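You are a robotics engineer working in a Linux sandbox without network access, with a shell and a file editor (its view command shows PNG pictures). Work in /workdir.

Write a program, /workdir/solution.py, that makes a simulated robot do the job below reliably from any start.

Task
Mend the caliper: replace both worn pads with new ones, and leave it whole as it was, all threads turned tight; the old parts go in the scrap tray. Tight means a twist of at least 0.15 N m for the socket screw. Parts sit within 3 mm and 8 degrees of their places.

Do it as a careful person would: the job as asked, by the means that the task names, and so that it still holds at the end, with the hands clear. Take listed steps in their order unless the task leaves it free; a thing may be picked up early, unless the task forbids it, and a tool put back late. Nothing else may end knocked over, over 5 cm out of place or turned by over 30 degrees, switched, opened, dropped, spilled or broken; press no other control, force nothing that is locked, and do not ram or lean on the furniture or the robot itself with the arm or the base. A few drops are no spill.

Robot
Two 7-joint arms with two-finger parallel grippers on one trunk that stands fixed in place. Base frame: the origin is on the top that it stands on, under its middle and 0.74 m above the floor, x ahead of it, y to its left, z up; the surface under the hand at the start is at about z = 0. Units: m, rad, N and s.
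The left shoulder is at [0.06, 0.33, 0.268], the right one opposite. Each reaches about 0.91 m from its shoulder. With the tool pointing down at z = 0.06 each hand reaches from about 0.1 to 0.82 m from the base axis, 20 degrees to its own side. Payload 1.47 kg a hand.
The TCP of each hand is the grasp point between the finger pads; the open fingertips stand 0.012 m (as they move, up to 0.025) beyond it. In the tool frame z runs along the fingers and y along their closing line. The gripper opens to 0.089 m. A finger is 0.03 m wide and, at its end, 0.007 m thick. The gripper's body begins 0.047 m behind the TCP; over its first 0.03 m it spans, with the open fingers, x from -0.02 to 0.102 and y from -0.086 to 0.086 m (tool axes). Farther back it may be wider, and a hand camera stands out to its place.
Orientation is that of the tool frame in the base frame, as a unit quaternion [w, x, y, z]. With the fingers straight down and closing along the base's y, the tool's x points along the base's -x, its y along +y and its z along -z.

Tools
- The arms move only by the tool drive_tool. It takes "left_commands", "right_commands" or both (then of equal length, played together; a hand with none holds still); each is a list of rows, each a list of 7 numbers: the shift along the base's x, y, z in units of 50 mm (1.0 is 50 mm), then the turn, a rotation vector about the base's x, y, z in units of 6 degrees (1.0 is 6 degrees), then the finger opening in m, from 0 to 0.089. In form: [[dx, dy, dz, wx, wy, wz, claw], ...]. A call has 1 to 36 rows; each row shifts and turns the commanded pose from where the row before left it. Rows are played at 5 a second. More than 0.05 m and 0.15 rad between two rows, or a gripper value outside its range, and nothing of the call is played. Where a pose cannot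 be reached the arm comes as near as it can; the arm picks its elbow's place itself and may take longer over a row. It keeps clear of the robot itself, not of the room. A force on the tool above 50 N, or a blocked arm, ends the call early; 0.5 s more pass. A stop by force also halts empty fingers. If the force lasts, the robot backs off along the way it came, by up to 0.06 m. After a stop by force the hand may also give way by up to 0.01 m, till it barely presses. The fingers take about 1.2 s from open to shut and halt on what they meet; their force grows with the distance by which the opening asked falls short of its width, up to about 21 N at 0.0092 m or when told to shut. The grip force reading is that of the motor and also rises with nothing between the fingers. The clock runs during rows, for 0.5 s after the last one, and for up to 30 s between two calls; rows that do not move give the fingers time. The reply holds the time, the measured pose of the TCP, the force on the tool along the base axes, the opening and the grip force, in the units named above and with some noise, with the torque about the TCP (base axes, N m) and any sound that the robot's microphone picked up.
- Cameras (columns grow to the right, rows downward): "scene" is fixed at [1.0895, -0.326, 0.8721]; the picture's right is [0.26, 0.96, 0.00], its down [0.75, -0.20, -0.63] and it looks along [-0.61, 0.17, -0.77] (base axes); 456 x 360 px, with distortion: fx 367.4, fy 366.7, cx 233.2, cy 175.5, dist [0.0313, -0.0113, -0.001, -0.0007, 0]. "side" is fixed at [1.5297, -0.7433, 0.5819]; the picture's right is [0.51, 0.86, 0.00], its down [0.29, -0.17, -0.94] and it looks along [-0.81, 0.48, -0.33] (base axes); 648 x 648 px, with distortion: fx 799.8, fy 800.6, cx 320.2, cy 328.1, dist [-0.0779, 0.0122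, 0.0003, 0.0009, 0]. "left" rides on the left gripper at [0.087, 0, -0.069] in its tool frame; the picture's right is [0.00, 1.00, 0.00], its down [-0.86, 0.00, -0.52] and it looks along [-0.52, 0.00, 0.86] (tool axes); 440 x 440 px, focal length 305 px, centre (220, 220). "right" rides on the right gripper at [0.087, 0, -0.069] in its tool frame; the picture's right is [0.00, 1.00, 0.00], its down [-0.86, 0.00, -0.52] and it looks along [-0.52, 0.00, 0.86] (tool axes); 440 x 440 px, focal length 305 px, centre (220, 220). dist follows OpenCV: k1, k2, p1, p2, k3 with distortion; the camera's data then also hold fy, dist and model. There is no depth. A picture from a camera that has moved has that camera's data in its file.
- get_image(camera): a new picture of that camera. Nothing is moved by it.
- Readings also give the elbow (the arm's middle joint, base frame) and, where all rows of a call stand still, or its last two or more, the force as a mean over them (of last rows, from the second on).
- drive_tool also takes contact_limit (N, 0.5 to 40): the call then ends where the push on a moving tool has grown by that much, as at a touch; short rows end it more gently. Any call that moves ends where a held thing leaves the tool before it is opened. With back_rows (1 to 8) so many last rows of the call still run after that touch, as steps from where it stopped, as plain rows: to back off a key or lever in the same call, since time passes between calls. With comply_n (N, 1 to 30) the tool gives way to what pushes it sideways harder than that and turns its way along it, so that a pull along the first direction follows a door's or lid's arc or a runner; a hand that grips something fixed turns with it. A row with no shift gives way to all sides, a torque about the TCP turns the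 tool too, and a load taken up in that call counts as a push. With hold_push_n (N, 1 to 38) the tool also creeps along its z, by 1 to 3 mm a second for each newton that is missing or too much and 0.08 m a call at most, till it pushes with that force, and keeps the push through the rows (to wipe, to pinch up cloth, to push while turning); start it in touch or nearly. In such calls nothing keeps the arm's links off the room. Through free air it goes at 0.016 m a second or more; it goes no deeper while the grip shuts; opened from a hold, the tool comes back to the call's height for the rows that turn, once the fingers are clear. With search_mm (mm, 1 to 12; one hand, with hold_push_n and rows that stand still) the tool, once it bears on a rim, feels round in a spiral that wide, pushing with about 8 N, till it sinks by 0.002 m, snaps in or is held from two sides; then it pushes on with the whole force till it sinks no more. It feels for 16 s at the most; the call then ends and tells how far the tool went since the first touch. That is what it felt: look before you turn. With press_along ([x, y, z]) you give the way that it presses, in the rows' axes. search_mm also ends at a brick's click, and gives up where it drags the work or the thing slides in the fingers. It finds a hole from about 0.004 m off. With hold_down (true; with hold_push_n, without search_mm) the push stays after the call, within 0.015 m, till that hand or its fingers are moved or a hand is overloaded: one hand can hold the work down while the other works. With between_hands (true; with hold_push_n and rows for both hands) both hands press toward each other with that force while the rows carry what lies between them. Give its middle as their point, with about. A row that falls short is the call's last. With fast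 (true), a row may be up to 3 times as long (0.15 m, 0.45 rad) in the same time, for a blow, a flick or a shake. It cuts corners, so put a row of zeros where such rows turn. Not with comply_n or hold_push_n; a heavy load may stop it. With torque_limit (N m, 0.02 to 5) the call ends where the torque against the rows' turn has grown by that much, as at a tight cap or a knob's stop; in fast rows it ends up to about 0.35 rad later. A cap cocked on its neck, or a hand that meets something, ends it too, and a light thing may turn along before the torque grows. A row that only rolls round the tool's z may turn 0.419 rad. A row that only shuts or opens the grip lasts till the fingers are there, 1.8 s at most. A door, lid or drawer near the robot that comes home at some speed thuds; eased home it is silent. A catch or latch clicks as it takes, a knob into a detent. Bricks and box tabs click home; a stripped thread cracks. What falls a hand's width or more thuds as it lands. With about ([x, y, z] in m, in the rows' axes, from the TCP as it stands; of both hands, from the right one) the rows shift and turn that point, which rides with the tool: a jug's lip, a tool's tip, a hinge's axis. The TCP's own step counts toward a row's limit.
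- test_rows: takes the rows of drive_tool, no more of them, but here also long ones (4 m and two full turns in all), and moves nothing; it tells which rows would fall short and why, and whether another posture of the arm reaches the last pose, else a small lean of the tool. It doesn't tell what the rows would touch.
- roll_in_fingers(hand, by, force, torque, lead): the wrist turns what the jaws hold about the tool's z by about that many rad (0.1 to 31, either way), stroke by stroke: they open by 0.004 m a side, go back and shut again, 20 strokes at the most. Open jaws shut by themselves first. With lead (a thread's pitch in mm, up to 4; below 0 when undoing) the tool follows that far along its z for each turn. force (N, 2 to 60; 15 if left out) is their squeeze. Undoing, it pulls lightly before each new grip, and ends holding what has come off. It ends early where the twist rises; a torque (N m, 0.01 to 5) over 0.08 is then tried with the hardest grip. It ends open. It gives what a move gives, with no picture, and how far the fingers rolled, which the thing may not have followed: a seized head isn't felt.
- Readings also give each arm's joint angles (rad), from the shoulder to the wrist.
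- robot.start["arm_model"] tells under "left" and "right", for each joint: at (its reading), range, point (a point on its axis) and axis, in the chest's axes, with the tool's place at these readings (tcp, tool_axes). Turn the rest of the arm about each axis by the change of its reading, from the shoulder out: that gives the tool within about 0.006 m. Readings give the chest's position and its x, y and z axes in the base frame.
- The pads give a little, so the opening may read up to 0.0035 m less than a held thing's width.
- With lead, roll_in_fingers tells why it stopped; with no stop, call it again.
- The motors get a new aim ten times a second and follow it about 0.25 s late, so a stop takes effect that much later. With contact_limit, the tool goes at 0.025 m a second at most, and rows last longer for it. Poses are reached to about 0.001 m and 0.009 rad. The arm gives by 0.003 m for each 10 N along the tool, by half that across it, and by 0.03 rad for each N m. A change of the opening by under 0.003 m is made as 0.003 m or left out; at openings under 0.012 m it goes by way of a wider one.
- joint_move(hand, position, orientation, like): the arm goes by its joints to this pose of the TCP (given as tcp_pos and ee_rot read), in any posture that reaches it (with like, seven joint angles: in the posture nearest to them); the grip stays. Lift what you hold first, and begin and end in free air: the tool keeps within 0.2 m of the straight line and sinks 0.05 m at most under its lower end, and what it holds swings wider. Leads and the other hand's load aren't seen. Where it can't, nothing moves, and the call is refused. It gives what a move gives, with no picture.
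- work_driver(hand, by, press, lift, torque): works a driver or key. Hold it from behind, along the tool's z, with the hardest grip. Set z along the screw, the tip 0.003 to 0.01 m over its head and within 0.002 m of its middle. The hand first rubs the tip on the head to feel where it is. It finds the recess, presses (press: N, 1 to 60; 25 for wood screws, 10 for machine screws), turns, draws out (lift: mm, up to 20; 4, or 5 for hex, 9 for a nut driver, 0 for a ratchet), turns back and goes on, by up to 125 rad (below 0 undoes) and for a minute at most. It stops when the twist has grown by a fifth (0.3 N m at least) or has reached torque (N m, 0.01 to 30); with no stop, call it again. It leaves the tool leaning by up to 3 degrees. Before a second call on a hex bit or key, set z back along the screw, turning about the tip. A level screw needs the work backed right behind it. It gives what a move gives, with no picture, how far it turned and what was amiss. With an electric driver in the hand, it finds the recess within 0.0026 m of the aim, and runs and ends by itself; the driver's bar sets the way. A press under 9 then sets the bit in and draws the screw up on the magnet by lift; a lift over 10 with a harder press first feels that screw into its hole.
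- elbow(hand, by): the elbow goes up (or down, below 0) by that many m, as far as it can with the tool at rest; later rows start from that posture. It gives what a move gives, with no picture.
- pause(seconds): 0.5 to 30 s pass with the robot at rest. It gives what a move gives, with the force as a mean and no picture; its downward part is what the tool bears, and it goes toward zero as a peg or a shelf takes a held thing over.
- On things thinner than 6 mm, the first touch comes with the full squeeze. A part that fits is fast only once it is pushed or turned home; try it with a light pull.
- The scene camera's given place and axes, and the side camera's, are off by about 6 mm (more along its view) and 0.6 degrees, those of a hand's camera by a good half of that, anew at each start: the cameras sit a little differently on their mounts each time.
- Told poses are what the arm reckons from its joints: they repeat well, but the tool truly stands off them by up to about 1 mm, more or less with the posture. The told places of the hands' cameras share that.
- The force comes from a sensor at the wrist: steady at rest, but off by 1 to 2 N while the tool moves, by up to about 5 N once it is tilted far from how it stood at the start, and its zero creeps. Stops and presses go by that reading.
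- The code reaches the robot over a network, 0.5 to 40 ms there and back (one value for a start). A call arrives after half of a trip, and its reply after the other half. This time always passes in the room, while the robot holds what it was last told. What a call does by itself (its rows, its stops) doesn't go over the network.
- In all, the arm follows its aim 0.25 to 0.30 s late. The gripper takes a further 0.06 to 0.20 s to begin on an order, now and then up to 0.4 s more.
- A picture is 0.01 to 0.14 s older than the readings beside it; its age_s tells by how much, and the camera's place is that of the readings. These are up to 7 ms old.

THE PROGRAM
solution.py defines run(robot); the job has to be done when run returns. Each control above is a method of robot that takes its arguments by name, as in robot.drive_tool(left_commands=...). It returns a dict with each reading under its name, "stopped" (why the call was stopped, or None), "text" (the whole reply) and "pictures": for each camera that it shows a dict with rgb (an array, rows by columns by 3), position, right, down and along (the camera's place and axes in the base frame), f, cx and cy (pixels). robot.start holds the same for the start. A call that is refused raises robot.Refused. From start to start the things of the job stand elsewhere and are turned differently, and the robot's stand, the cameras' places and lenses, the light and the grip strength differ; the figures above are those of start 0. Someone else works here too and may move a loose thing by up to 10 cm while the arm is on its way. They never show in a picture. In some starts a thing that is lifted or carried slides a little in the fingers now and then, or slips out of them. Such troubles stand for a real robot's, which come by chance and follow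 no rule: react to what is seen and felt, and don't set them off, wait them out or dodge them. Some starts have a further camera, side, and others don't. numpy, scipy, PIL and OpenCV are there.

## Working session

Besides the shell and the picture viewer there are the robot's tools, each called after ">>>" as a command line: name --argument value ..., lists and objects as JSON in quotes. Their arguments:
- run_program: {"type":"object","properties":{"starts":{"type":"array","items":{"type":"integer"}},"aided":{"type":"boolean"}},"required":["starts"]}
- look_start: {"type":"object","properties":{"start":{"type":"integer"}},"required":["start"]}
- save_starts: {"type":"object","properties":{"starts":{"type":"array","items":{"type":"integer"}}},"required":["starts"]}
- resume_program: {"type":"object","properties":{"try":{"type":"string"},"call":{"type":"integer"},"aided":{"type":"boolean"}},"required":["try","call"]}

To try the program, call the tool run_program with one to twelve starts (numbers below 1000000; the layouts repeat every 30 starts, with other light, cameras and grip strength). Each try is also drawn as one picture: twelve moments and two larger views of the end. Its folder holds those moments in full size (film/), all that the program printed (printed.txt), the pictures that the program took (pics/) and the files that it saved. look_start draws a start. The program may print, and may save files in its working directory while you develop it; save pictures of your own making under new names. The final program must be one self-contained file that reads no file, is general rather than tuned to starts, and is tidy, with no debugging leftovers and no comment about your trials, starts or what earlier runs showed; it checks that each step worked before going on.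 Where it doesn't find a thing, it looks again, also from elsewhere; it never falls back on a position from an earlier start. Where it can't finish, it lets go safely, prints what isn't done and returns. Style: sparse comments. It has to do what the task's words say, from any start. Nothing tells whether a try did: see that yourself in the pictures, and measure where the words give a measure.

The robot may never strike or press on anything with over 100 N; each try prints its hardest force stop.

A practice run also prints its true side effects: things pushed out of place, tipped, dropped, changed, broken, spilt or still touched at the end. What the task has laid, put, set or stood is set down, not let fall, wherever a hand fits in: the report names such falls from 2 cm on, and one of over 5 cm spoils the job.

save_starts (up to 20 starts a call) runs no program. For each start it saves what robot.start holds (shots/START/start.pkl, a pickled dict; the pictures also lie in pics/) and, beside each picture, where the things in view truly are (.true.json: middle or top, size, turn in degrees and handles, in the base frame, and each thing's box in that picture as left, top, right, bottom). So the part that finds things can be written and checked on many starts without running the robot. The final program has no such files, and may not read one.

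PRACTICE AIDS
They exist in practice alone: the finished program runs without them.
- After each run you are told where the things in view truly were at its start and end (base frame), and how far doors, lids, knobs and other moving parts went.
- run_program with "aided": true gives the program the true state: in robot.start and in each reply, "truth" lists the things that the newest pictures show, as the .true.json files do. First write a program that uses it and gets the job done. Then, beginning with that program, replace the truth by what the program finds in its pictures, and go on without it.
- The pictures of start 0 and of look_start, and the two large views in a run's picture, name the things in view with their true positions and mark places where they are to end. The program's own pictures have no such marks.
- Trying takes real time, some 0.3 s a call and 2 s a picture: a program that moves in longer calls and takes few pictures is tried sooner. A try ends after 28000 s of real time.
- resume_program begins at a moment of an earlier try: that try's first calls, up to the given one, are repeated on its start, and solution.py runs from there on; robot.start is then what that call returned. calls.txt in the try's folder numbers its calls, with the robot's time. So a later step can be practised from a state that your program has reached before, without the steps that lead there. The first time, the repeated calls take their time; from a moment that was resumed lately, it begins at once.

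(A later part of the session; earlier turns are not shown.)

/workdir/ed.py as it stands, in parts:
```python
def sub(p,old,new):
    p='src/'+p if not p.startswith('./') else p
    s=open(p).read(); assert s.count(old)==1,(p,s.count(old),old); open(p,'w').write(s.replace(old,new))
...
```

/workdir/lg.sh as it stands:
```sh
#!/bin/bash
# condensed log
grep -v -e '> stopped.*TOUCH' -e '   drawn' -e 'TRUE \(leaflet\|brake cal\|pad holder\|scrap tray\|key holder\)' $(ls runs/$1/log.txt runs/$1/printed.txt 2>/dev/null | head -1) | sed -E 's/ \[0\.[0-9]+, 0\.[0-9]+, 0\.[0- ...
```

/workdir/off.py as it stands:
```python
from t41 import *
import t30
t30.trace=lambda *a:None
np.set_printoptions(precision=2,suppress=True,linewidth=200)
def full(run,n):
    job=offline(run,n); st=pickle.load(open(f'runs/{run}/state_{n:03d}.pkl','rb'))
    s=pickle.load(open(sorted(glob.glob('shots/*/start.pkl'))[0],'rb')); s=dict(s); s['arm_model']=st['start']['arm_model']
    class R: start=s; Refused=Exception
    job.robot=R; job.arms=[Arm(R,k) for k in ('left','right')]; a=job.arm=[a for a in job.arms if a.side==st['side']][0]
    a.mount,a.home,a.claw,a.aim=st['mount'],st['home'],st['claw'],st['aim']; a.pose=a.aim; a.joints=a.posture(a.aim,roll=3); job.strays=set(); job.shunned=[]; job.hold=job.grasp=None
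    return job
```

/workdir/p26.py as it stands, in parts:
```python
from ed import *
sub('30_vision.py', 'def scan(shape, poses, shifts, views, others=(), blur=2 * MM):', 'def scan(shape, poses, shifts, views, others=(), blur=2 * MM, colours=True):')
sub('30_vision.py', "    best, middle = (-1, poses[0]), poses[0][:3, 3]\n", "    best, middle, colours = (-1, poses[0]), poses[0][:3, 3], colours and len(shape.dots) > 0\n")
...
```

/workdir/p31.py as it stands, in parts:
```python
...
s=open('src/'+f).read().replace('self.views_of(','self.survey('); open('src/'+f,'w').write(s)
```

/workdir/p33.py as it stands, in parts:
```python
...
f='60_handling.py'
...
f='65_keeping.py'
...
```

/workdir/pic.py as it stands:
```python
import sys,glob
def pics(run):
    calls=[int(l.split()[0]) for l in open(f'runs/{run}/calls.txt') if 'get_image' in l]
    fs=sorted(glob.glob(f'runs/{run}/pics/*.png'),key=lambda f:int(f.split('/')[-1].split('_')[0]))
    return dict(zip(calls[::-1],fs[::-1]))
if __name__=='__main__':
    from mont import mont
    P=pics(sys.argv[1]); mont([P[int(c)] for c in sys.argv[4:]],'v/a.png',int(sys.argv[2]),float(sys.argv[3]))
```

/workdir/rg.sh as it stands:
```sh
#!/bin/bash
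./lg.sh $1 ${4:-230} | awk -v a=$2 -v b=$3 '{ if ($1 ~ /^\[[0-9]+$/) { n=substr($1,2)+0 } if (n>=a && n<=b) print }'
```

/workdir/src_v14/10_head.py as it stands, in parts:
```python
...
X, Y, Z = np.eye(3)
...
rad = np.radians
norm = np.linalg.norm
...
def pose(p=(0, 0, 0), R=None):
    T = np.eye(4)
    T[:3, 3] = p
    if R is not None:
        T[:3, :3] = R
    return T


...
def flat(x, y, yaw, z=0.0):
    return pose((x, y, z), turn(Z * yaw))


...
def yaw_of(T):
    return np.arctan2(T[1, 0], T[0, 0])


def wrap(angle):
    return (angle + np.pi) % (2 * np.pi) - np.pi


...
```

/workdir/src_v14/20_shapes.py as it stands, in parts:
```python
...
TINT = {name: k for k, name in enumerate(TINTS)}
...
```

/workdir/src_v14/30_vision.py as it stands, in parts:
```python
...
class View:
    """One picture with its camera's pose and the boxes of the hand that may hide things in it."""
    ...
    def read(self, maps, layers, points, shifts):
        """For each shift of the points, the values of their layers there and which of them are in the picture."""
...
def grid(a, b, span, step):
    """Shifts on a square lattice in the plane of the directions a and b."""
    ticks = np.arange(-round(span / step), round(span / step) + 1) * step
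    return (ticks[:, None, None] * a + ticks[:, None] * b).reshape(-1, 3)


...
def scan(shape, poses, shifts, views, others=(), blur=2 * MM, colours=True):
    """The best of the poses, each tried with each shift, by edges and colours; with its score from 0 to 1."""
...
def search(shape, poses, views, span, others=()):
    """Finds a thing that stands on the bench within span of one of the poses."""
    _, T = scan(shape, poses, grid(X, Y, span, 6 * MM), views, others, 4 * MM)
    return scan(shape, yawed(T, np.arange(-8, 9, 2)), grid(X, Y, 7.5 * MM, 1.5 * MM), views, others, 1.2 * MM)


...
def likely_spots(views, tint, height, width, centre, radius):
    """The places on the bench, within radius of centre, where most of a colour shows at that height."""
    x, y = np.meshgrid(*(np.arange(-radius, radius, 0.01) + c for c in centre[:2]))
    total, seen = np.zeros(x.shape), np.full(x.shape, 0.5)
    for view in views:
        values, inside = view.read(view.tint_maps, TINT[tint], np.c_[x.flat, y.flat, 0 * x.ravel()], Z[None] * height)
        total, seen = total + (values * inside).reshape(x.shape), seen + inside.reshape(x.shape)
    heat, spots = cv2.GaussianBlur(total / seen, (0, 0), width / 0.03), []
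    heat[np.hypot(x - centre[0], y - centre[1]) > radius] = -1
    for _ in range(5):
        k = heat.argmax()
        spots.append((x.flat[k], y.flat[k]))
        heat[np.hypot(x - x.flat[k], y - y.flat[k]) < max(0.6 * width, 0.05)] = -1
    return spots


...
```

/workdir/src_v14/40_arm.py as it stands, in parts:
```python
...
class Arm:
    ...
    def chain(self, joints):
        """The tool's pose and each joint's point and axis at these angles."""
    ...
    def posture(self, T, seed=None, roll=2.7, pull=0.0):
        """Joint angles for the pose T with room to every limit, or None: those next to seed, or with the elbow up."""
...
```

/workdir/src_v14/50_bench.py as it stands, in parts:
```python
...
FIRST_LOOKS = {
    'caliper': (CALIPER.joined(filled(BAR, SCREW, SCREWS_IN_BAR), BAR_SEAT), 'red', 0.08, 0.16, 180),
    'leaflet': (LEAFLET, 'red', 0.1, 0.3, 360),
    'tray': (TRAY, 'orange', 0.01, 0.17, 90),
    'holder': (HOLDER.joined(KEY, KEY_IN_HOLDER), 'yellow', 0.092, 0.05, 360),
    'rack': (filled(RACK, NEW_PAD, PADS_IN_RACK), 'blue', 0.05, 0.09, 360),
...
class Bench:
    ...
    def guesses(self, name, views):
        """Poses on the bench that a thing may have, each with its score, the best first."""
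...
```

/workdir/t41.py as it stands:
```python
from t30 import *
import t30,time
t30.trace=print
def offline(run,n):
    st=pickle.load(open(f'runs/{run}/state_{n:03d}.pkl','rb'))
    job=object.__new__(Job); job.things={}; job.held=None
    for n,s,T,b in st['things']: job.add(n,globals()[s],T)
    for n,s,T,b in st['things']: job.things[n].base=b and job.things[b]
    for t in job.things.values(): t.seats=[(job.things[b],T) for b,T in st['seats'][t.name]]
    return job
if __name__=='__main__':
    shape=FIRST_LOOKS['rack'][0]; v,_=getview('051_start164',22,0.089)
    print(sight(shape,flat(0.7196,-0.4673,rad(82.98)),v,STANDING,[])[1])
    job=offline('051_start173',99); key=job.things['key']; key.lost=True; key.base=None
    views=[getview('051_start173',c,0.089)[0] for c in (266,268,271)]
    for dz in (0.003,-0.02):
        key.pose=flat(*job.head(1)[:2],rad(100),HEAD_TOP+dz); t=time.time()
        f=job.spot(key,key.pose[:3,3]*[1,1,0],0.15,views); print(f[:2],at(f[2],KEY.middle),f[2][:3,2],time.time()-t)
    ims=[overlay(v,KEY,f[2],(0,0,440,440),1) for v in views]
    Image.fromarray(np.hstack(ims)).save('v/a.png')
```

View /workdir/v/a.png

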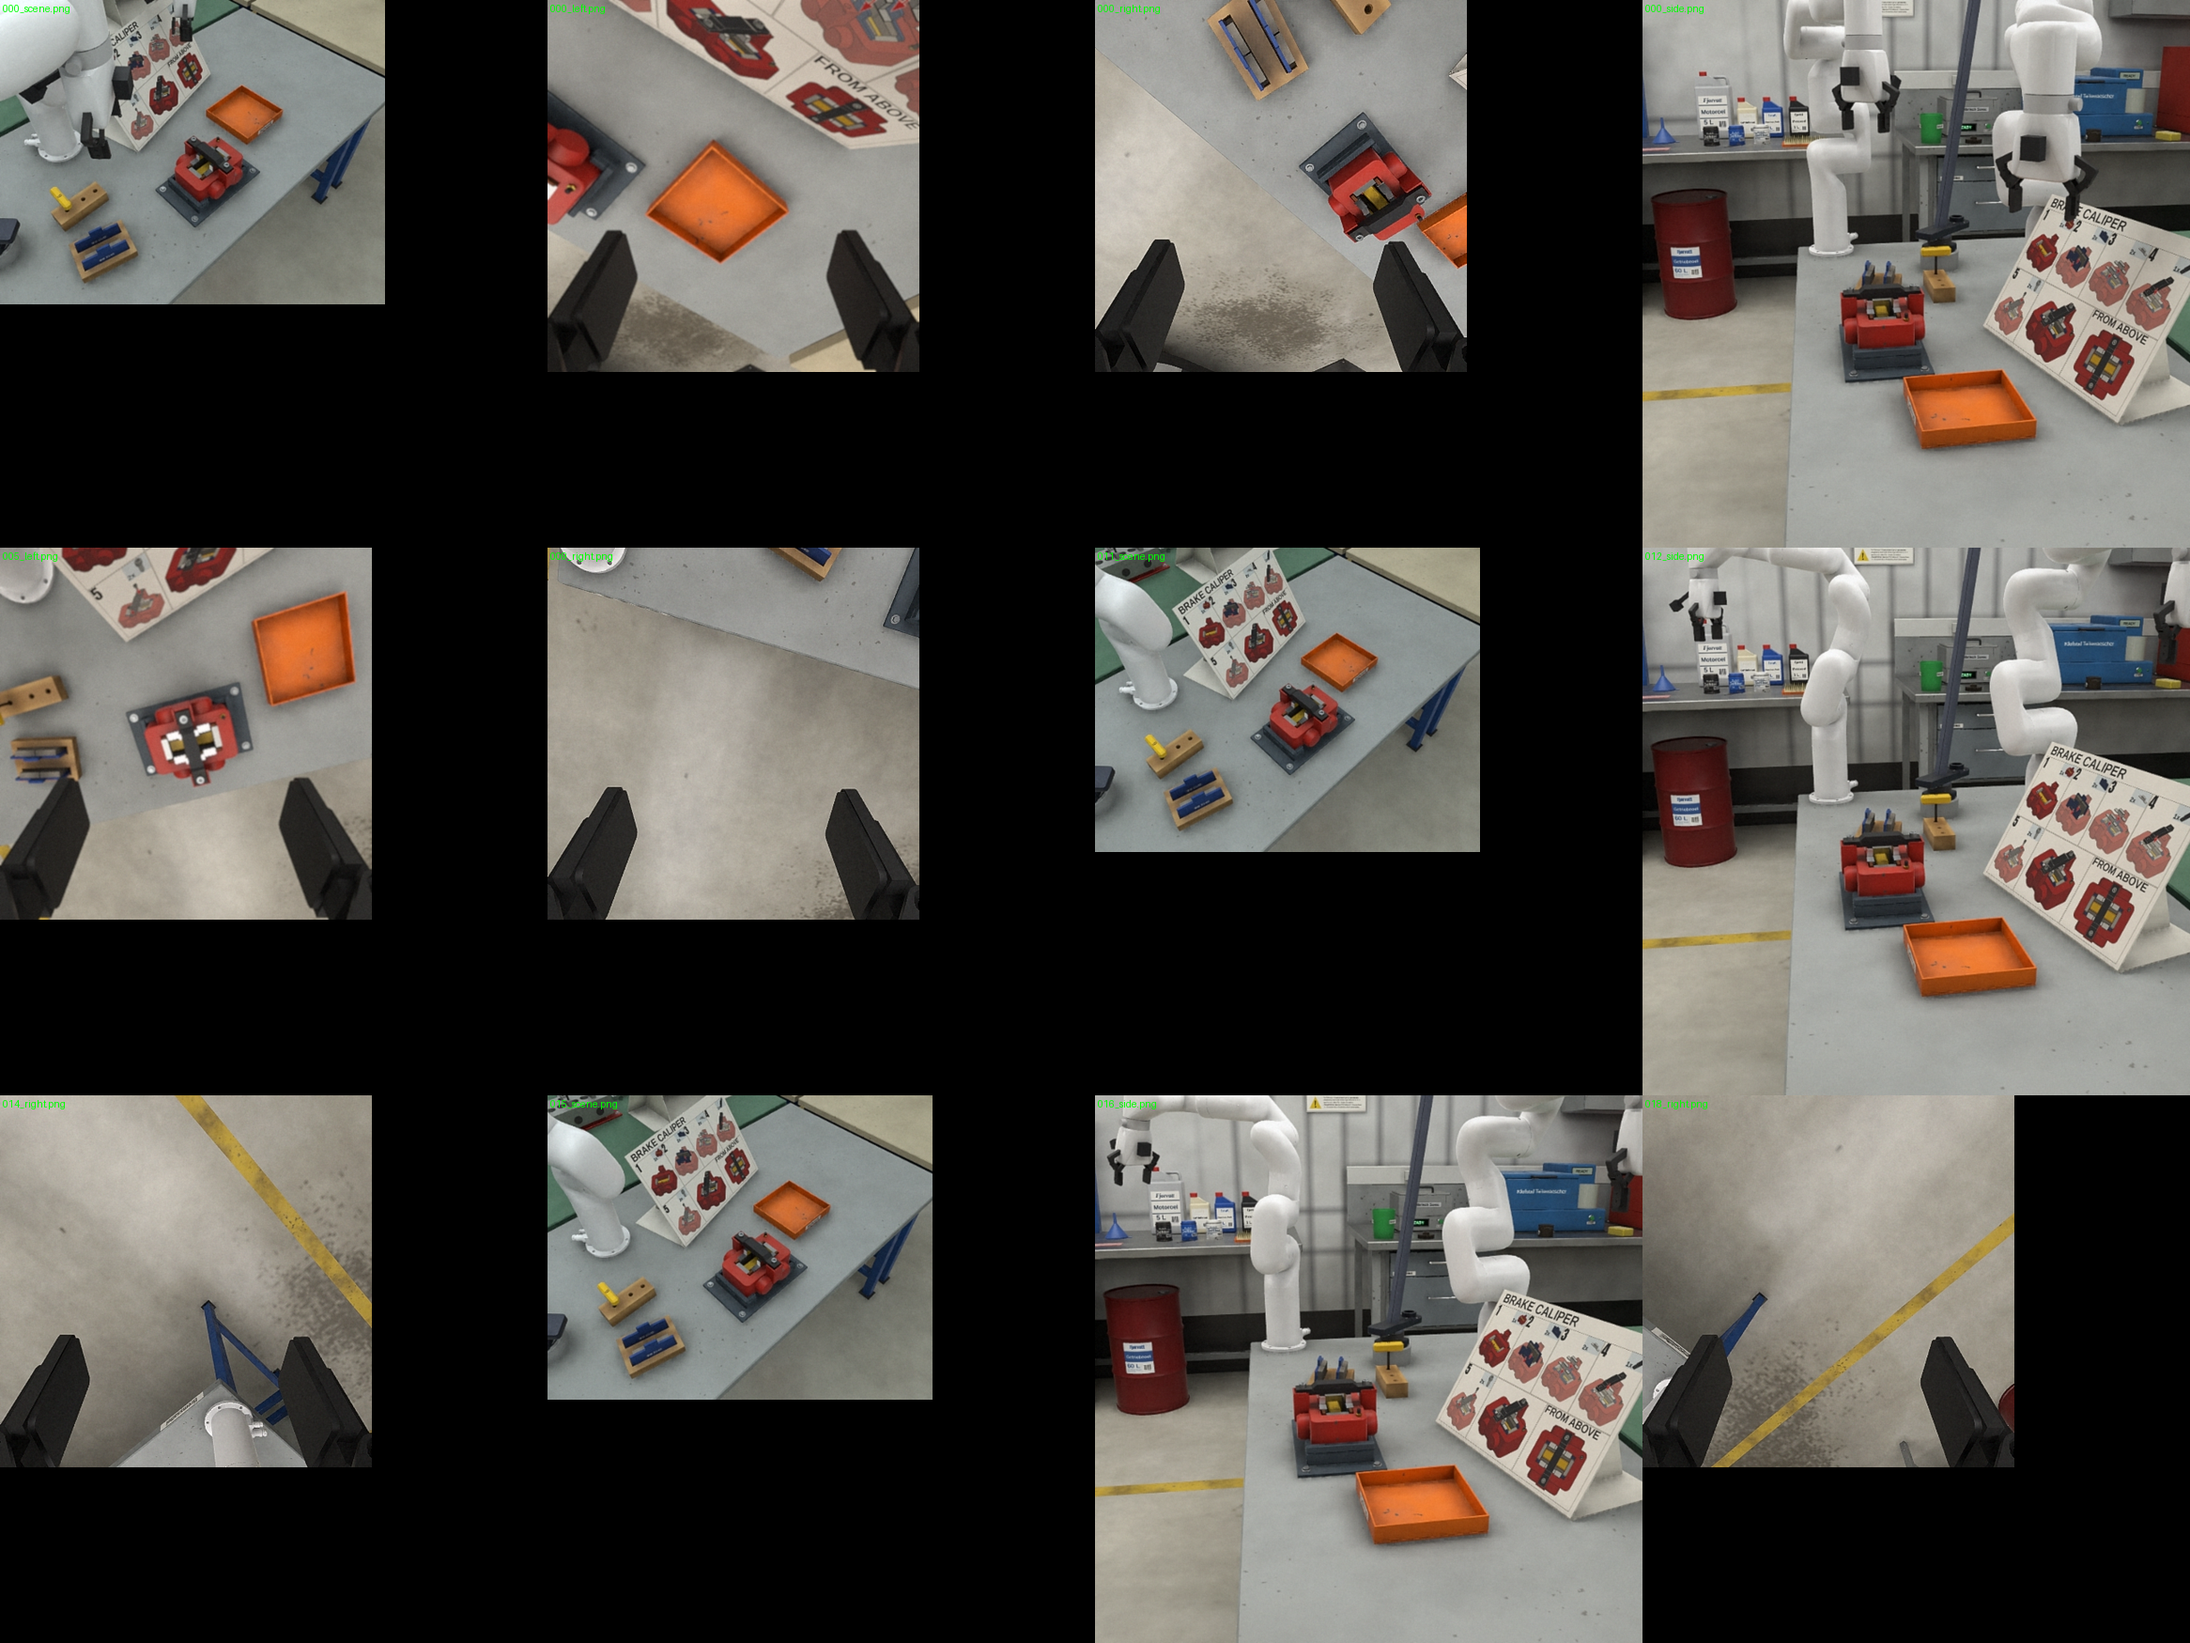

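```bash
cd /workdir && ls shots | wc -l; ls shots | sort -n | tr '\n' ' '; cat > t59.py <<'EOF'
from t30 import *
np.set_printoptions(precision=3,suppress=True,linewidth=200)
def load(f):
    d=json.load(open(f[:-4]+'.json')); d['rgb']=np.array(Image.open(f)); return View(d)
job=object.__new__(Job); job.things={}
P='runs/078_start257/pics/'
V=[load(P+n+'.png') for n in '000_scene 000_left 000_right 000_side 005_left 009_right 011_scene 012_side'.split()]
for vs in (V[:4],V):
    print([(round(float(s),2),T[:2,3],round(np.degrees(yaw_of(T)))) for s,T in job.guesses('caliper',vs)])
    print(likely_spots(vs,'red',0.08,0.16,(0.6,0),0.8))
T=flat(0.495,0.212,rad(45))
for v in V: print(scan(FIRST_LOOKS['caliper'][0],[T],grid(X,Y,0.016,0.004),[v],blur=0.006)[0])
EOF
python3 t59.py
```

```text
30
0 1 2 3 4 5 6 7 8 9 10 11 12 13 14 15 16 17 18 19 20 21 22 23 24 25 26 27 28 29 [(0.5, array([ 0.203, -0.773]), 33), (0.43, array([ 0.23 , -0.714]), 81), (0.43, array([ 0.49 , -0.548]), 147), (0.42, array([ 0.262, -0.754]), 21), (0.33, array([ 0.318, -0.634]), 93)]
[(np.float64(0.25000000000000033), np.float64(-0.71)), (np.float64(0.3100000000000004), np.float64(-0.6299999999999999)), (np.float64(0.37000000000000044), np.float64(-0.5499999999999998)), (np.float64(0.4100000000000005), np.float64(-0.45999999999999974)), (np.float64(0.3500000000000004), np.float64(-0.72))]
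[(0.52, array([ 0.179, -0.777]), 18), (0.45, array([ 0.238, -0.718]), 72), (0.45, array([ 0.262, -0.808]), 93), (0.32, array([ 0.282, -0.638]), 114), (0.3, array([ 0.49 , -0.548]), 147)]
[(np.float64(0.25000000000000033), np.float64(-0.71)), (np.float64(0.3100000000000004), np.float64(-0.6299999999999999)), (np.float64(0.37000000000000044), np.float64(-0.5499999999999998)), (np.float64(0.3500000000000004), np.float64(-0.72)), (np.float64(0.4100000000000005), np.float64(-0.45999999999999974))]
0.7496791030421401
0.5430214226900876
0.7385424122665867
0.7256855242180102
0.7078330878055457
0.2791075213202115
0.7531036897139116
0.7241366704305012
```

>>> save_starts --starts '[1000,1001,1002,1003,1004,1005,1006,1007,1008,1009,1010,1011,1012,1013,1014,1015,1016,1017,1018,257]'

```text
shots/1000: start.pkl, pics/000_scene.true.json, pics/000_right.true.json, pics/000_left.true.json, pics/000_side.true.json
shots/1001: start.pkl, pics/000_scene.true.json, pics/000_right.true.json, pics/000_left.true.json, pics/000_side.true.json
shots/1002: start.pkl, pics/000_scene.true.json, pics/000_right.true.json, pics/000_left.true.json, pics/000_side.true.json
shots/1003: start.pkl, pics/000_scene.true.json, pics/000_right.true.json, pics/000_left.true.json, pics/000_side.true.json
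shots/1004: start.pkl, pics/000_scene.true.json, pics/000_right.true.json, pics/000_left.true.json, pics/000_side.true.json
shots/1005: start.pkl, pics/000_scene.true.json, pics/000_right.true.json, pics/000_left.true.json, pics/000_side.true.json
shots/1006: start.pkl, pics/000_scene.true.json, pics/000_right.true.json, pics/000_left.true.json, pics/000_side.true.json
shots/1007: start.pkl, pics/000_scene.true.json, pics/000_right.true.json, pics/000_left.true.json, pics/000_side.true.json
shots/1008: start.pkl, pics/000_scene.true.json, pics/000_right.true.json, pics/000_left.true.json, pics/000_side.true.json
shots/1009: start.pkl, pics/000_scene.true.json, pics/000_right.true.json, pics/000_left.true.json, pics/000_side.true.json
shots/1010: start.pkl, pics/000_scene.true.json, pics/000_right.true.json, pics/000_left.true.json, pics/000_side.true.json
shots/1011: start.pkl, pics/000_scene.true.json, pics/000_right.true.json, pics/000_left.true.json, pics/000_side.true.json
shots/1012: start.pkl, pics/000_scene.true.json, pics/000_right.true.json, pics/000_left.true.json, pics/000_side.true.json
shots/1013: start.pkl, pics/000_scene.true.json, pics/000_right.true.json, pics/000_left.true.json, pics/000_side.true.json
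shots/1014: start.pkl, pics/000_scene.true.json, pics/000_right.true.json, pics/000_left.true.json, pics/000_side.true.json
shots/1015: start.pkl, pics/000_scene.true.json, pics/000_right.true.json, pics/000_left.true.json, pics/000_side.true.json
shots/1016: start.pkl, pics/000_scene.true.json, pics/000_right.true.json, pics/000_left.true.json, pics/000_side.true.json
shots/1017: start.pkl, pics/000_scene.true.json, pics/000_right.true.json, pics/000_left.true.json, pics/000_side.true.json
shots/1018: start.pkl, pics/000_scene.true.json, pics/000_right.true.json, pics/000_left.true.json, pics/000_side.true.json
shots/257: start.pkl, pics/000_scene.true.json, pics/000_right.true.json, pics/000_left.true.json, pics/000_side.true.json
```

```bash
cd /workdir; ls shots/1000 shots/1000/pics; head -c 600 shots/1000/pics/000_scene.true.json
```

```text
shots/1000:
pics
start.pkl

shots/1000/pics:
000_left.json
000_left.png
000_left.true.json
000_right.json
000_right.png
000_right.true.json
000_scene.json
000_scene.png
000_scene.true.json
000_side.json
000_side.png
000_side.true.json
{"time_s": 0.0, "things": [{"name": "new brake pad", "centre": [0.804, -0.301, 0.04], "size": [0.104, 0.016, 0.068], "yaw": 147.0, "tilt": 4, "foot_top_z": [0.005, 0.074], "box": [153, 262, 189, 316]}, {"name": "pad spring", "centre": [0.583, -0.124, 0.099], "size": [0.08, 0.013, 0.018], "yaw": 135.0, "tilt": 1, "foot_top_z": [0.09, 0.108], "box": [240, 161, 269, 188]}, {"name": "new brake pad", "centre": [0.778, -0.342, 0.04], "size": [0.104, 0.016, 0.068], "yaw": 147.0, "tilt": 4, "foot_top_z": [0.005, 0.074], "box": [132, 251, 169, 303]}, {"name": "pad spring", "centre": [0.549, -0.158, 0.0
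```

```bash
cd /workdir && cat > t60.py <<'EOF'
from t30 import *
import os,re
np.set_printoptions(precision=3,suppress=True,linewidth=200)
def load(f):
    d=json.load(open(f[:-4]+'.json')); d['rgb']=np.array(Image.open(f)); return View(d)
TRUE={}
for k in range(30):
    for f in glob.glob(f'shots/{k}/pics/*.true.json'):
        for t in json.load(open(f))['things']:
            if 'centre' in t: TRUE[k,t['name']]=np.array(t['centre'][:2])
DIRS={}
for d in sorted(glob.glob('runs/*_start*'))+sorted(glob.glob('shots/*')):
    n=int(re.search(r'(\d+)$',d)[1])
    if len(glob.glob(d+'/pics/000_*.png'))>=3 and (n not in DIRS or d.startswith('shots')): DIRS[n]=d
def views(n): return [load(f) for f in sorted(glob.glob(DIRS[n]+'/pics/000_*.png'))]
def heatmaps(vs,tint='red',height=0.08,centre=(0.6,0),radius=0.8):
    x, y = np.meshgrid(*(np.arange(-radius, radius, 0.01) + c for c in centre[:2]))
    out=[]
    for view in vs:
        values, inside = view.read(view.tint_maps, TINT[tint], np.c_[x.flat, y.flat, 0 * x.ravel()], Z[None] * height)
        out.append(((values*inside).reshape(x.shape),inside.reshape(x.shape)))
    return x,y,out
if __name__=='__main__':
    H={n:heatmaps(views(n)) for n in DIRS}; pickle.dump(H,open('v/heat.pkl','wb')); print(len(H), sum(len(h[2])==4 for h in H.values()))
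EOF
time python3 t60.py; cat > t61.py <<'EOF'
from t60 import *
H=pickle.load(open('v/heat.pkl','rb'))
def spots(n,prior,peaks,dog,N=12,width=0.16):
    x,y,out=H[n]; total=sum(o[0].astype(float) for o in out); seen=prior+sum(o[1].astype(float) for o in out)
    heat=cv2.GaussianBlur(total/seen,(0,0),width/0.03)-dog*cv2.GaussianBlur(total/seen,(0,0),width/0.015)
    heat[np.hypot(x-0.6,y)>0.8]=-999
    if peaks: heat[heat<cv2.dilate(heat,np.ones((3,3)))]=-999
    for r in range(N):
        k=heat.argmax()
        if np.abs(np.array([x.flat[k],y.flat[k]])-TRUE[n%30,'retaining bar']).max()<0.075: return r
        heat[np.hypot(x-x.flat[k],y-y.flat[k])<0.096]=-999
    return N
for v in ((0.5,0,0),(1.5,0,0),(0.5,1,0),(1.5,1,0),(0.5,0,1),(1.5,0,1),(1.5,1,1),(3,0,1)):
    R={n:spots(n,*v) for n in H}; print(v,np.bincount(list(R.values())),[n for n in R if R[n]>3][:20])
EOF
python3 t61.py
```

```text
166 166
(0.5, 0, 0) [148   8   4   4   1   0   0   0   0   0   1] [187, 257]
(1.5, 0, 0) [157   3   4   1   1] [257]
(0.5, 1, 0) [148  16   2] []
(1.5, 1, 0) [157   9] []
(0.5, 0, 1) [146  14   5   1] []
(1.5, 0, 1) [157   7   2] []
(1.5, 1, 1) [157   6   0   0   0   0   0   0   0   0   0   0   3] [181, 241, 26]
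(3, 0, 1) [163   1   1   1] []
real	0m36.175s
user	0m34.050s
sys	0m1.292s
```

```bash
cd /workdir && cat > p47.py <<'EOF'
from ed import *
sub('30_vision.py', """    for _ in range(5):
        k = heat.argmax()
""", """    peaks = heat >= cv2.dilate(heat, np.ones((3, 3)))
    for allowed in [True] * 5 + [peaks] * 3:
        k = np.where(allowed, heat, -2).argmax()
""")
EOF
python3 p47.py; cat > t62.py <<'EOF'
from t60 import *
job=object.__new__(Job); job.things={}
for n in sorted(DIRS)[int(sys.argv[1])::2]:
    G=job.guesses('caliper',views(n)); ok=[norm(T[:2,3]-TRUE[n%30,'retaining bar']) for s,T in G]
    print(n,round(float(G[0][0]),2),round(float(ok[0]),3),round(float(np.degrees(wrap(4*(yaw_of(G[0][1])-np.pi/4))/4))),round(float(max([s for (s,T),o in zip(G,ok) if o>0.04])),2),flush=True)
EOF
export OMP_NUM_THREADS=1 OPENBLAS_NUM_THREADS=1; time (python3 t62.py 0 > o1.txt & python3 t62.py 1 > o2.txt; wait); cat o1.txt o2.txt | awk '{print $0, $2-$5}' | sort -k6 -g | head -12; echo; cat o1.txt o2.txt | sort -k3 -g | tail -6; echo;  cat o1.txt o2.txt | sort -k2 -g | head -6
```

```text
21 0.48 0.019 0 0.45 0.03
176 0.61 0.026 0 0.48 0.13
220 0.65 0.003 0 0.52 0.13
178 0.63 0.015 0 0.49 0.14
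14 0.68 0.008 42 0.51 0.17
19 0.68 0.004 3 0.49 0.19
232 0.67 0.004 0 0.48 0.19
239 0.68 0.004 -45 0.49 0.19
191 0.61 0.004 0 0.41 0.2
1004 0.62 0.013 -42 0.41 0.21
181 0.64 0.004 0 0.43 0.21
261 0.68 0.009 0 0.47 0.21

202 0.65 0.015 -9 0.32
12 0.66 0.017 -6 0.3
21 0.48 0.019 0 0.45
13 0.63 0.023 -3 0.31
172 0.59 0.025 -3 0.31
176 0.61 0.026 0 0.48

21 0.48 0.019 0 0.45
172 0.59 0.025 -3 0.31
176 0.61 0.026 0 0.48
191 0.61 0.004 0 0.41
194 0.61 0.011 -45 0.36
254 0.61 0.002 -42 0.31
real	3m1.848s
user	5m52.307s
sys	0m3.285s
```

```bash
cd /workdir && ./rg.sh 078_start256 392 640 200 | grep -v -e '> ' -e travel -e settle -e stroke -e poised -e felt | cut -c1-190 | head -120; grep -h -B1 'awkward' runs/078_start25[26]/log.txt
```

```text
[399 739s] other posture [0.047 0.056 0.148 1.958 0.073 1.03 2.48 ] [0.1946 0.0555 0.0001 1.9555 0.082 1.0336 2.4718] None
[399 739s] TROUBLE the arm has come into an awkward posture
[402 747s] gauge wide 0 0.4286 0.5556 [ 7.1 -1.2 -13. 1. 3.9 10.8]
[402 747s] gauge wide 0 0.5556 0.6289 [ 0.7 0.3 -6. -1.3 -13.9 9.6]
[402 747s] gauge wide -1 0.6289 0.7216 [ 1.6 0.1 -8.6 5.3 21.7 5.9]
[402 747s] gauge wide -3 0.7216 0.7629 [ 0.3 0.3 -6.6 8. 45.3 3.2]
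[402 747s] gauge wide -4 0.7629 0.8681 [-4.8 1.1 -6.4 14.6 89.3 1.6]
[402 747s] gauge key 0.8681 [ 4.9 -0.3 -6.4 0.2 -90.5 1.4] 0.018
[402 747s] SLID
[404 748s] gauge key 0.8696 [ 0. 0.2 -0. -1.1 -0.4 -1.4] 0.018
[404 748s] locate holder 0.8108 [-0.1 -0.1 -0.1 -0.6 0.3 -1.1]
[407 755s] lowered key 0.0001 Tc [-0.1 0.2 0.5] [ 0.2 -0.2 0.1 1.3 -2.2 3.4]
[408 755s] locate holder 0.8211 [-0. 0.3 0.4 0.6 0.9 1.3]
[410 758s] take key 0.018 [ 0.17 0. -0.98] [0.1853 0.1725 0.0063]
[412 759s] locate holder 0.8957 [ 0. -0.5 -0. 1.7 -0.2 -2.7]
[412 759s] inspect key 0.8966 [0. 0.8 0.1 8.8 0.2 0.6]
[414 760s] locate holder 0.8301 [ 0.2 -0. 0.1 0.3 -2.8 1.3]
[414 760s] inspect key 0.8431 [ 0.4 -0.6 0.1 -6.6 -3.4 1.3]
[418 766s] gripped 0.018 [ 0.8 -0.4 -0.8 6.5 2.4 -5.1] [ 0.38 -0.13 -0.2 ]
[421 770s] TROUBLE the key has slipped out of the fingers
[429 785s] survey holder 0.4311 0.8503 [ -7.5 1.8 -0.3 0.2 -0.4 -40.4]
[429 785s] spot key [(0.0, 0.0), (0.25, 0.14), (0.25, 0.14), (1.36, 0.66), (0.44, 0.39), (1.26, 0.57), (0.4, 0.36), (0.85, 0.52)]
[438 806s] spot key [(0.0, 0.0), (0.22, 0.11), (0.22, 0.11), (1.51, 0.74), (0.27, 0.23), (1.03, 0.34), (0.29, 0.27), (0.47, 0.41)]
[438 806s] hunt key 1.5142 0.7435 None [0.2045 0.0825 0.0072] [[-0.79, 0.61, -0.0], [-0.04, -0.05, 1.0], [0.61, 0.79, 0.07]]
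[438 806s] take key 0.02 [ 0. -1. 0.] [0.4625 0.4301 0.0033]
[441 820s] locate key 0.6914 [-1. 0.5 0.2 -0.3 0.3 1.4]
[443 821s] locate key 0.5862 [-1.2 0.9 -0. -1. 0.9 -3. ]
[446 826s] gripped 0.0201 [ 0.1 0.4 -0.1 -1.9 -4.4 -5. ] [0.28 0.02 0.48]
[449 829s] gauge wide 0 0.7176 0.8493 [ 2.5 -1.5 1.2 6.8 1.8 -3.3]
[449 829s] gauge key 0.8493 [-2.9 -0.4 1.1 -4.3 -5.3 -3.7] 0.0201
[449 829s] SLID
[450 831s] set_down the key has slipped out of the fingers
[450 831s] TROUBLE the key has slipped out of the fingers
[458 845s] spot key [(0.0, 0.0), (0.34, 0.2), (0.34, 0.2), (1.58, 0.81), (0.59, 0.32), (1.16, 0.47), (0.59, 0.35), (1.48, 0.91), (1.41, 0.86), (1.4, 0.85)]
[464 857s] spot key [(0.0, 0.0), (0.33, 0.21), (0.33, 0.21), (1.51, 0.75), (1.0, 0.33), (0.48, 0.25), (1.12, 0.59), (1.42, 0.83), (0.8, 0.33), (0.79, 0.33), (1.12, 0.63), (1.42, 0.83)]
[464 857s] hunt key 1.5107 0.752 None [0.2464 0.0781 0.0078] [[-0.74, 0.67, 0.0], [-0.05, -0.05, 1.0], [0.67, 0.74, 0.07]]
[464 857s] take key 0.07 [ 0. -0.83 -0.56] [0.1764 0.1745 0.0063]
[467 870s] locate key 0.7417 [ 1.2 0.2 0.4 -0.2 0.2 2.3]
[469 872s] locate key 0.5887 [-0.3 0.2 0.2 -0.8 0.8 -0.2]
[471 875s] gripped 0.07 [ 0.4 -0. -0.3 1.2 3.6 -0.9] [ 0.42 -0.14 0. ]
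[474 878s] gauge wide 1 0.4959 0.6694 [ -0.9 0. 4.3 -54.7 49. -2. ]
[474 878s] gauge key 0.6694 [-0.6 0.7 4.3 -0.5 73.5 -2. ] 0.07
[474 878s] SLID
[476 885s] other posture [ 0.925 -0.014 0.476 2.368 -0.328 1.792 -0.274] [ 1.4008 -0.008 0.0032 2.365 -0.3321 1.798 -0.2662] [ 0.9243 0.0886 0.4756 2.3956 -0.3519 1.6964 -0.2009]
[478 886s] gauge key 0.8049 [-0.7 -0.2 0. 0.3 6.8 2.7] 0.07
[478 886s] locate holder 0.7778 [-0.2 0.4 -0.4 -0.6 0.4 4.3]
[480 892s] lowered key 0.0002 Tc [0.2 0.5 0.3] [-0.6 -0.2 0.2 -3.2 1.7 -4. ]
[481 892s] locate holder 0.8182 [-0.2 -0.7 -0.1 3.8 -0. -2.3]
[483 895s] take key 0.018 [ 0.17 0. -0.98] [0.1757 0.1746 0.0061]
[486 898s] locate holder 0.8584 [ 0.1 0.9 0.1 2.3 3.5 -1.5]
[486 898s] inspect key 0.832 [ 0.4 0.2 0.1 2.4 -2.9 3. ]
[488 900s] locate holder 0.8309 [ 0. 0. 0. 0.9 0.6 -0.7]
[488 900s] inspect key 0.8091 [ 0.8 0.2 -0.1 2.2 -7.6 2.4]
[491 904s] gripped 0.018 [-0.4 -0.4 -0.2 1.5 -0.6 -0.2] [ 0.48 -0.01 0.14]
[496 915s] gauge wide 0 0.6163 0.8837 [ 2.2 -2.3 -3.2 -26.2 -25.4 2.2]
[496 915s] gauge key 0.8837 [ 3.2 0. -3.2 1.2 -36.5 2.1] 0.018
[496 915s] SLID
[496 915s] locate caliper 0.9306 [ 0.1 -0.3 0. 0.3 0.1 0.4]
[502 925s] BINDS True [ 0.4 0.2 -0.5] [-0.04 0.06 0.03] -0.0026
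[510 945s] tighten 0.25 0.0001
[511 946s] tighten 0.37 0.0001
[512 948s] eased [0. 0.16 0.02]
[515 956s] gauge wide -1 0.6706 0.8313 [ 3.3 0.9 -1.9 8.8 -46.2 -2.7]
[515 956s] gauge key 0.8313 [ 3.4 0.1 -1.9 -1.4 -47. -2.9] 0.018
[515 956s] SLID
[515 956s] locate caliper 0.9402 [-0.3 -0.2 -0.2 0.5 -0.1 -1.3]
[519 966s] gauge key 0.8929 [ 0.3 -0. -0.1 0.3 -2.1 -1.4] 0.018
[519 966s] locate holder 0.8407 [ 0. -0.1 0. -0.3 -0.7 -3.4]
[522 973s] lowered key 0.0008 Tc [0.1 0.2 0.1] [ 0.3 -0.3 0.8 -0.3 0.8 1.1]
[523 973s] locate holder 0.8119 [ 0.2 0. 0.4 -0.4 0.8 -1. ]
[525 975s] take key 0.018 [ 0.17 0. -0.98] [0.1763 0.1748 0.0066]
[527 976s] locate holder 0.6172 [ 0.5 3.6 -0.4 -1.5 1.3 0.7]
[527 976s] inspect key 0.7739 [ 1.9 -1.5 -0.3 -12.4 0.4 -3.2]
[529 978s] locate holder 0.6615 [-0.6 -0.1 -0.2 -3.4 -0.4 2.8]
[529 978s] inspect key 0.7426 [-0.2 -0.5 0.1 -5.7 3.4 0.2]
[531 982s] gripped 0.018 [ 0.1 -0.5 0.2 3.6 0.1 -0.9] [-0.07 -0.18 -0.2 ]
[537 995s] gauge wide -1 0.6145 0.869 [ 1.6 1. 0.7 18.5 -48. -0.1]
[537 995s] gauge key 0.869 [ 1.8 0.6 0.7 7.8 -50.8 -0.4] 0.018
[537 995s] SLID
[537 995s] locate caliper 0.9537 [ 0. 0.1 -0.2 0.2 -0.1 -0.3]
[542 1004s] BINDS True [ 0.4 -0.1 -1. ] [0.01 0.08 0.03] -0.0016
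[548 1021s] gauge wide 0 0.2644 0.5 [ -2. 3. -12.6 13.2 9.7 4. ]
[548 1021s] gauge wide 0 0.5 0.5312 [ -2.2 3.4 -11.8 12.8 6.6 2.2]
[548 1021s] gauge wide -4 0.5312 0.6463 [ 7.6 -7.2 -8.7 -90.4 -89.4 1. ]
[548 1021s] gauge wide -5 0.6463 0.8765 [ 7.6 -8.7 -7.6 -109.5 -92.2 -1. ]
[548 1021s] gauge key 0.8765 [ 11.6 -0.2 -7.6 -5.6 -143. -2.4] 0.018
[548 1021s] SLID
[548 1021s] locate caliper 0.9489 [ 0.6 0.2 0.2 -0.2 0.1 1.6]
[553 1035s] gauge key 0.8272 [-0.5 -0.1 -0. -0.7 1.9 0.7] 0.018
[555 1041s] lowered key 0.0002 Tc [0.6 0.8 0.3] [ 0.5 0.2 0.2 5.7 -1. 1.7]
[557 1043s] TROUBLE the key is not back in its holder
[565 1056s] spot key [(0.0, 0.0), (1.58, 0.85), (0.57, 0.5), (1.09, 0.43)]
[571 1067s] spot key [(0.0, 0.0), (1.56, 0.79), (1.13, 0.43), (0.35, 0.33)]
[571 1067s] hunt key 1.5604 0.791 None [0.3653 0.3423 0.0085] [[0.96, -0.27, 0.0], [0.02, 0.07, 1.0], [-0.27, -0.96, 0.07]]
[571 1067s] take key 0.07 [ 0. -0.83 -0.56] [0.1762 0.1786 0.0057]
[574 1078s] locate key 0.6358 [-0.1 -0.4 0.3 0.8 -0.2 -3.5]
[576 1079s] locate key 0.7447 [-0.1 -0.1 0.4 0.6 -0.1 1.2]
[578 1083s] gripped 0.07 [ 0.1 -0.6 -0.7 0.2 3.6 -2.8] [ 0.14 -0.18 -0.03]
[581 1086s] gauge wide 0 0.5798 0.6885 [-0.2 -0.9 -2.2 44.7 -8.3 -0.9]
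[581 1086s] gauge key 0.6885 [ 0.9 0.1 -2.2 -4.2 45.3 -0.8] 0.07
[581 1086s] SLID
[583 1094s] other posture [ 1.03 -0.017 0.363 2.393 -0.321 1.749 -0.272] [ 1.3919 -0.0162 0.0033 2.392 -0.3244 1.7505 -0.2679] [ 1.0282 0.0789 0.3615 2.4217 -0.3407 1.6429 -0.2124]
[585 1095s] gauge wide 0 0.6885 0.8347 [ -1. -6.3 -1.3 -29.7 9.7 -1.6]
[585 1095s] gauge key 0.8347 [-6.4 -0.2 -1.3 3.6 31. -1.7] 0.07
[585 1095s] SLID
[585 1095s] locate holder 0.7692 [-0.3 -1.9 -0.1 -0. 0.2 -4.9]
[587 1101s] lowered key 0.0004 Tc [ 0.3 0.2 -0.3] [ 0.4 0.1 0.4 -1.3 -2.7 -3. ]
[588 1101s] locate holder 0.8557 [ 0. 0.2 0.2 3.8 -0.3 0.6]
[590 1104s] take key 0.018 [ 0.17 0. -0.98] [0.1761 0.1769 0.006 ]
[593 1107s] locate holder 0.8807 [ 0.4 0.5 0.1 -6.6 -0.9 -0.5]
[593 1107s] inspect key 0.872 [ 0.1 0.2 0.1 2.1 -1.1 2. ]
[595 1108s] locate holder 0.8788 [ 0.2 -0. 0.1 -0.9 -1.6 1.8]
[595 1108s] inspect key 0.8431 [ 0.3 -0.2 -0.1 -2.4 -4. 0.6]
[597 1112s] gripped 0.018 [-0.1 -0. -1.2 2.3 0.8 -0.5] [ 0.51 0.14 -0.56]
[602 1123s] gauge wide 0 0.4578 0.6667 [ 4. -4.1 -5.8 3.4 5.6 -0.3]
[602 1123s] gauge wide -1 0.6667 0.8953 [ 3.6 -3.7 -4.7 -48.9 -41.4 -0.2]
[602 1123s] gauge key 0.8953 [ 5.1 0.2 -4.7 -2.4 -64. -0.1] 0.018
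[602 1123s] SLID
[602 1123s] locate caliper 0.9191 [-0.3 0.3 -0. 0.3 0.2 -0.4]
[607 1132s] BINDS True [ 0.3 0. -0.6] [-0.01 0.07 0.04] -0.003
[154 329s] other posture [ 0.426  0.026 -0.134  2.066  0.003  1.049 -0.501] [ 0.2907  0.0274 -0.      2.0667 -0.0024  1.0488 -0.4937] None
[154 329s] TROUBLE the arm has come into an awkward posture
--
[399 739s] other posture [0.047 0.056 0.148 1.958 0.073 1.03  2.48 ] [0.1946 0.0555 0.0001 1.9555 0.082  1.0336 2.4718] None
[399 739s] TROUBLE the arm has come into an awkward posture
```

```bash
cd /workdir && python3 - <<'EOF'
import re,glob,numpy as np
D=[]
for f in glob.glob('runs/07[5-8]*/log.txt'):
    for l in open(f):
        if 'other posture' in l:
            a=[np.array(s.split(),float) for s in re.findall(r'\[([-\d. e]+)\]',l)]
            D.append((round(float(np.abs(a[0]-a[1]).max()),2),len(a)<3,round(float(a[0][1]),2)))
import collections
print(sorted(collections.Counter(d[0] for d in D).items())); print([d for d in D if d[1]])
EOF
cat > t63.py <<'EOF'
from off import *
import os
n=max(int(f[-7:-4]) for f in glob.glob('runs/078_start252/state_*.pkl') if int(f[-7:-4])<=154)
job=full('078_start252',n); arm=job.arm
q=np.array([ 0.426,0.026,-0.134,2.066,0.003,1.049,-0.501]); T=arm.chain(q)[0]
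for dz in (0,0.04,0.08,0.13,0.2):
    for pull in (0,0.4,0.8):
        inward=(arm.shoulder-T[:3,3])*[1,1,0]
        A=pose(-Z*dz-inward/norm(inward)*dz*pull)@T
        print(dz,pull,arm.posture(A,q,3.05),arm.posture(A,roll=2.9))
EOF
python3 t63.py; ./rg.sh 078_start252 148 160 | grep -v '> '
```

```text
[(0.12, 4), (0.13, 14), (0.14, 12), (0.15, 8), (0.16, 9), (0.17, 2), (0.18, 1), (0.19, 1), (0.2, 4), (0.21, 3), (0.22, 4), (0.23, 2), (0.24, 4), (0.25, 4), (0.26, 3), (0.27, 3), (0.28, 1), (0.29, 1), (0.3, 3), (0.33, 1), (0.34, 1), (0.36, 1), (0.37, 1), (0.38, 2), (0.4, 1), (0.41, 1), (0.48, 1)]
[(0.24, True, 0.05), (0.15, True, 0.06), (0.14, True, 0.03)]
0 0 [ 0.43  0.03 -0.13  2.07  0.    1.05 -0.5 ] [ 0.29  0.03 -0.    2.07 -0.    1.05 -0.5 ]
0 0.4 [ 0.43  0.03 -0.13  2.07  0.    1.05 -0.5 ] [ 0.29  0.03 -0.    2.07 -0.    1.05 -0.5 ]
0 0.8 [ 0.43  0.03 -0.13  2.07  0.    1.05 -0.5 ] [ 0.29  0.03 -0.    2.07 -0.    1.05 -0.5 ]
0.04 0 [ 0.43  0.07 -0.13  2.13  0.01  0.94 -0.51] [ 0.29  0.07 -0.    2.13 -0.    0.94 -0.5 ]
0.04 0.4 [ 0.42  0.12 -0.13  2.07  0.02  0.95 -0.51] [ 0.29  0.12 -0.    2.07 -0.    0.95 -0.5 ]
0.04 0.8 [ 0.42  0.17 -0.14  2.    0.03  0.96 -0.52] [ 0.29  0.17 -0.    2.   -0.    0.96 -0.5 ]
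0.08 0 [ 0.42  0.14 -0.13  2.18  0.02  0.83 -0.52] [ 0.29  0.13 -0.    2.18 -0.    0.83 -0.5 ]
0.08 0.4 [ 0.42  0.23 -0.13  2.05  0.04  0.86 -0.53] [ 0.29  0.23 -0.    2.05 -0.    0.86 -0.5 ]
0.08 0.8 [ 0.42  0.33 -0.14  1.92  0.05  0.9  -0.54] [ 0.29  0.33 -0.    1.92 -0.    0.9  -0.5 ]
0.13 0 [ 0.42  0.23 -0.13  2.22  0.05  0.69 -0.53] [ 0.29  0.23 -0.    2.22 -0.    0.69 -0.5 ]
0.13 0.4 [ 0.41  0.38 -0.13  2.01  0.07  0.76 -0.55] [ 0.29  0.37 -0.    2.01 -0.    0.76 -0.5 ]
0.13 0.8 [ 0.4   0.53 -0.13  1.77  0.08  0.85 -0.55] [ 0.29  0.52  0.    1.77 -0.    0.84 -0.5 ]
0.2 0 [ 0.41  0.4  -0.11  2.24  0.09  0.51 -0.56] [ 0.29  0.4  -0.    2.24 -0.    0.51 -0.5 ]
0.2 0.4 [ 0.4   0.59 -0.11  1.9   0.1   0.65 -0.57] [ 0.29  0.59 -0.    1.9  -0.    0.65 -0.5 ]
0.2 0.8 [ 0.38  0.82 -0.11  1.49  0.11  0.84 -0.56] [ 0.29  0.82  0.    1.49 -0.    0.83 -0.5 ]
[148 316s] gauge bar 0.7471 [ 0.6 -0.1 -0.5 -2.1 -1.2 -1.8] 0.0239
[149 317s] settle [0.1905 0.6128 0.4804]
[151 323s] lowered bar 0.0012 T [ 0.4 -0.4 -2.3] [ 0.4 0.7 1.2 2.5 -5.7 3.6]
[153 326s] STATE 4
[153 326s] ===== 4 take off spring 1
[153 326s] take spring 1 0.035 [ 0. 0. -1.] [ 0.4353 -0.3725 0.0004]
[153 326s] travel False 2
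[154 329s] other posture [ 0.426 0.026 -0.134 2.066 0.003 1.049 -0.501] [ 0.2907 0.0274 -0. 2.0667 -0.0024 1.0488 -0.4937] None
[154 329s] TROUBLE the arm has come into an awkward posture
[155 332s] take spring 1 0.035 [ 0. 0. -1.] [ 0.6353 -0.3325 0.0004]
[155 332s] travel False 2
[158 337s] locate caliper 0.9457 [ 0. -0.1 -0.1 -1.2 0.3 -0.5]
[158 337s] inspect spring 1 0.913 [-0.2 -0.3 0.3 1.5 -5.3 0.9]
```

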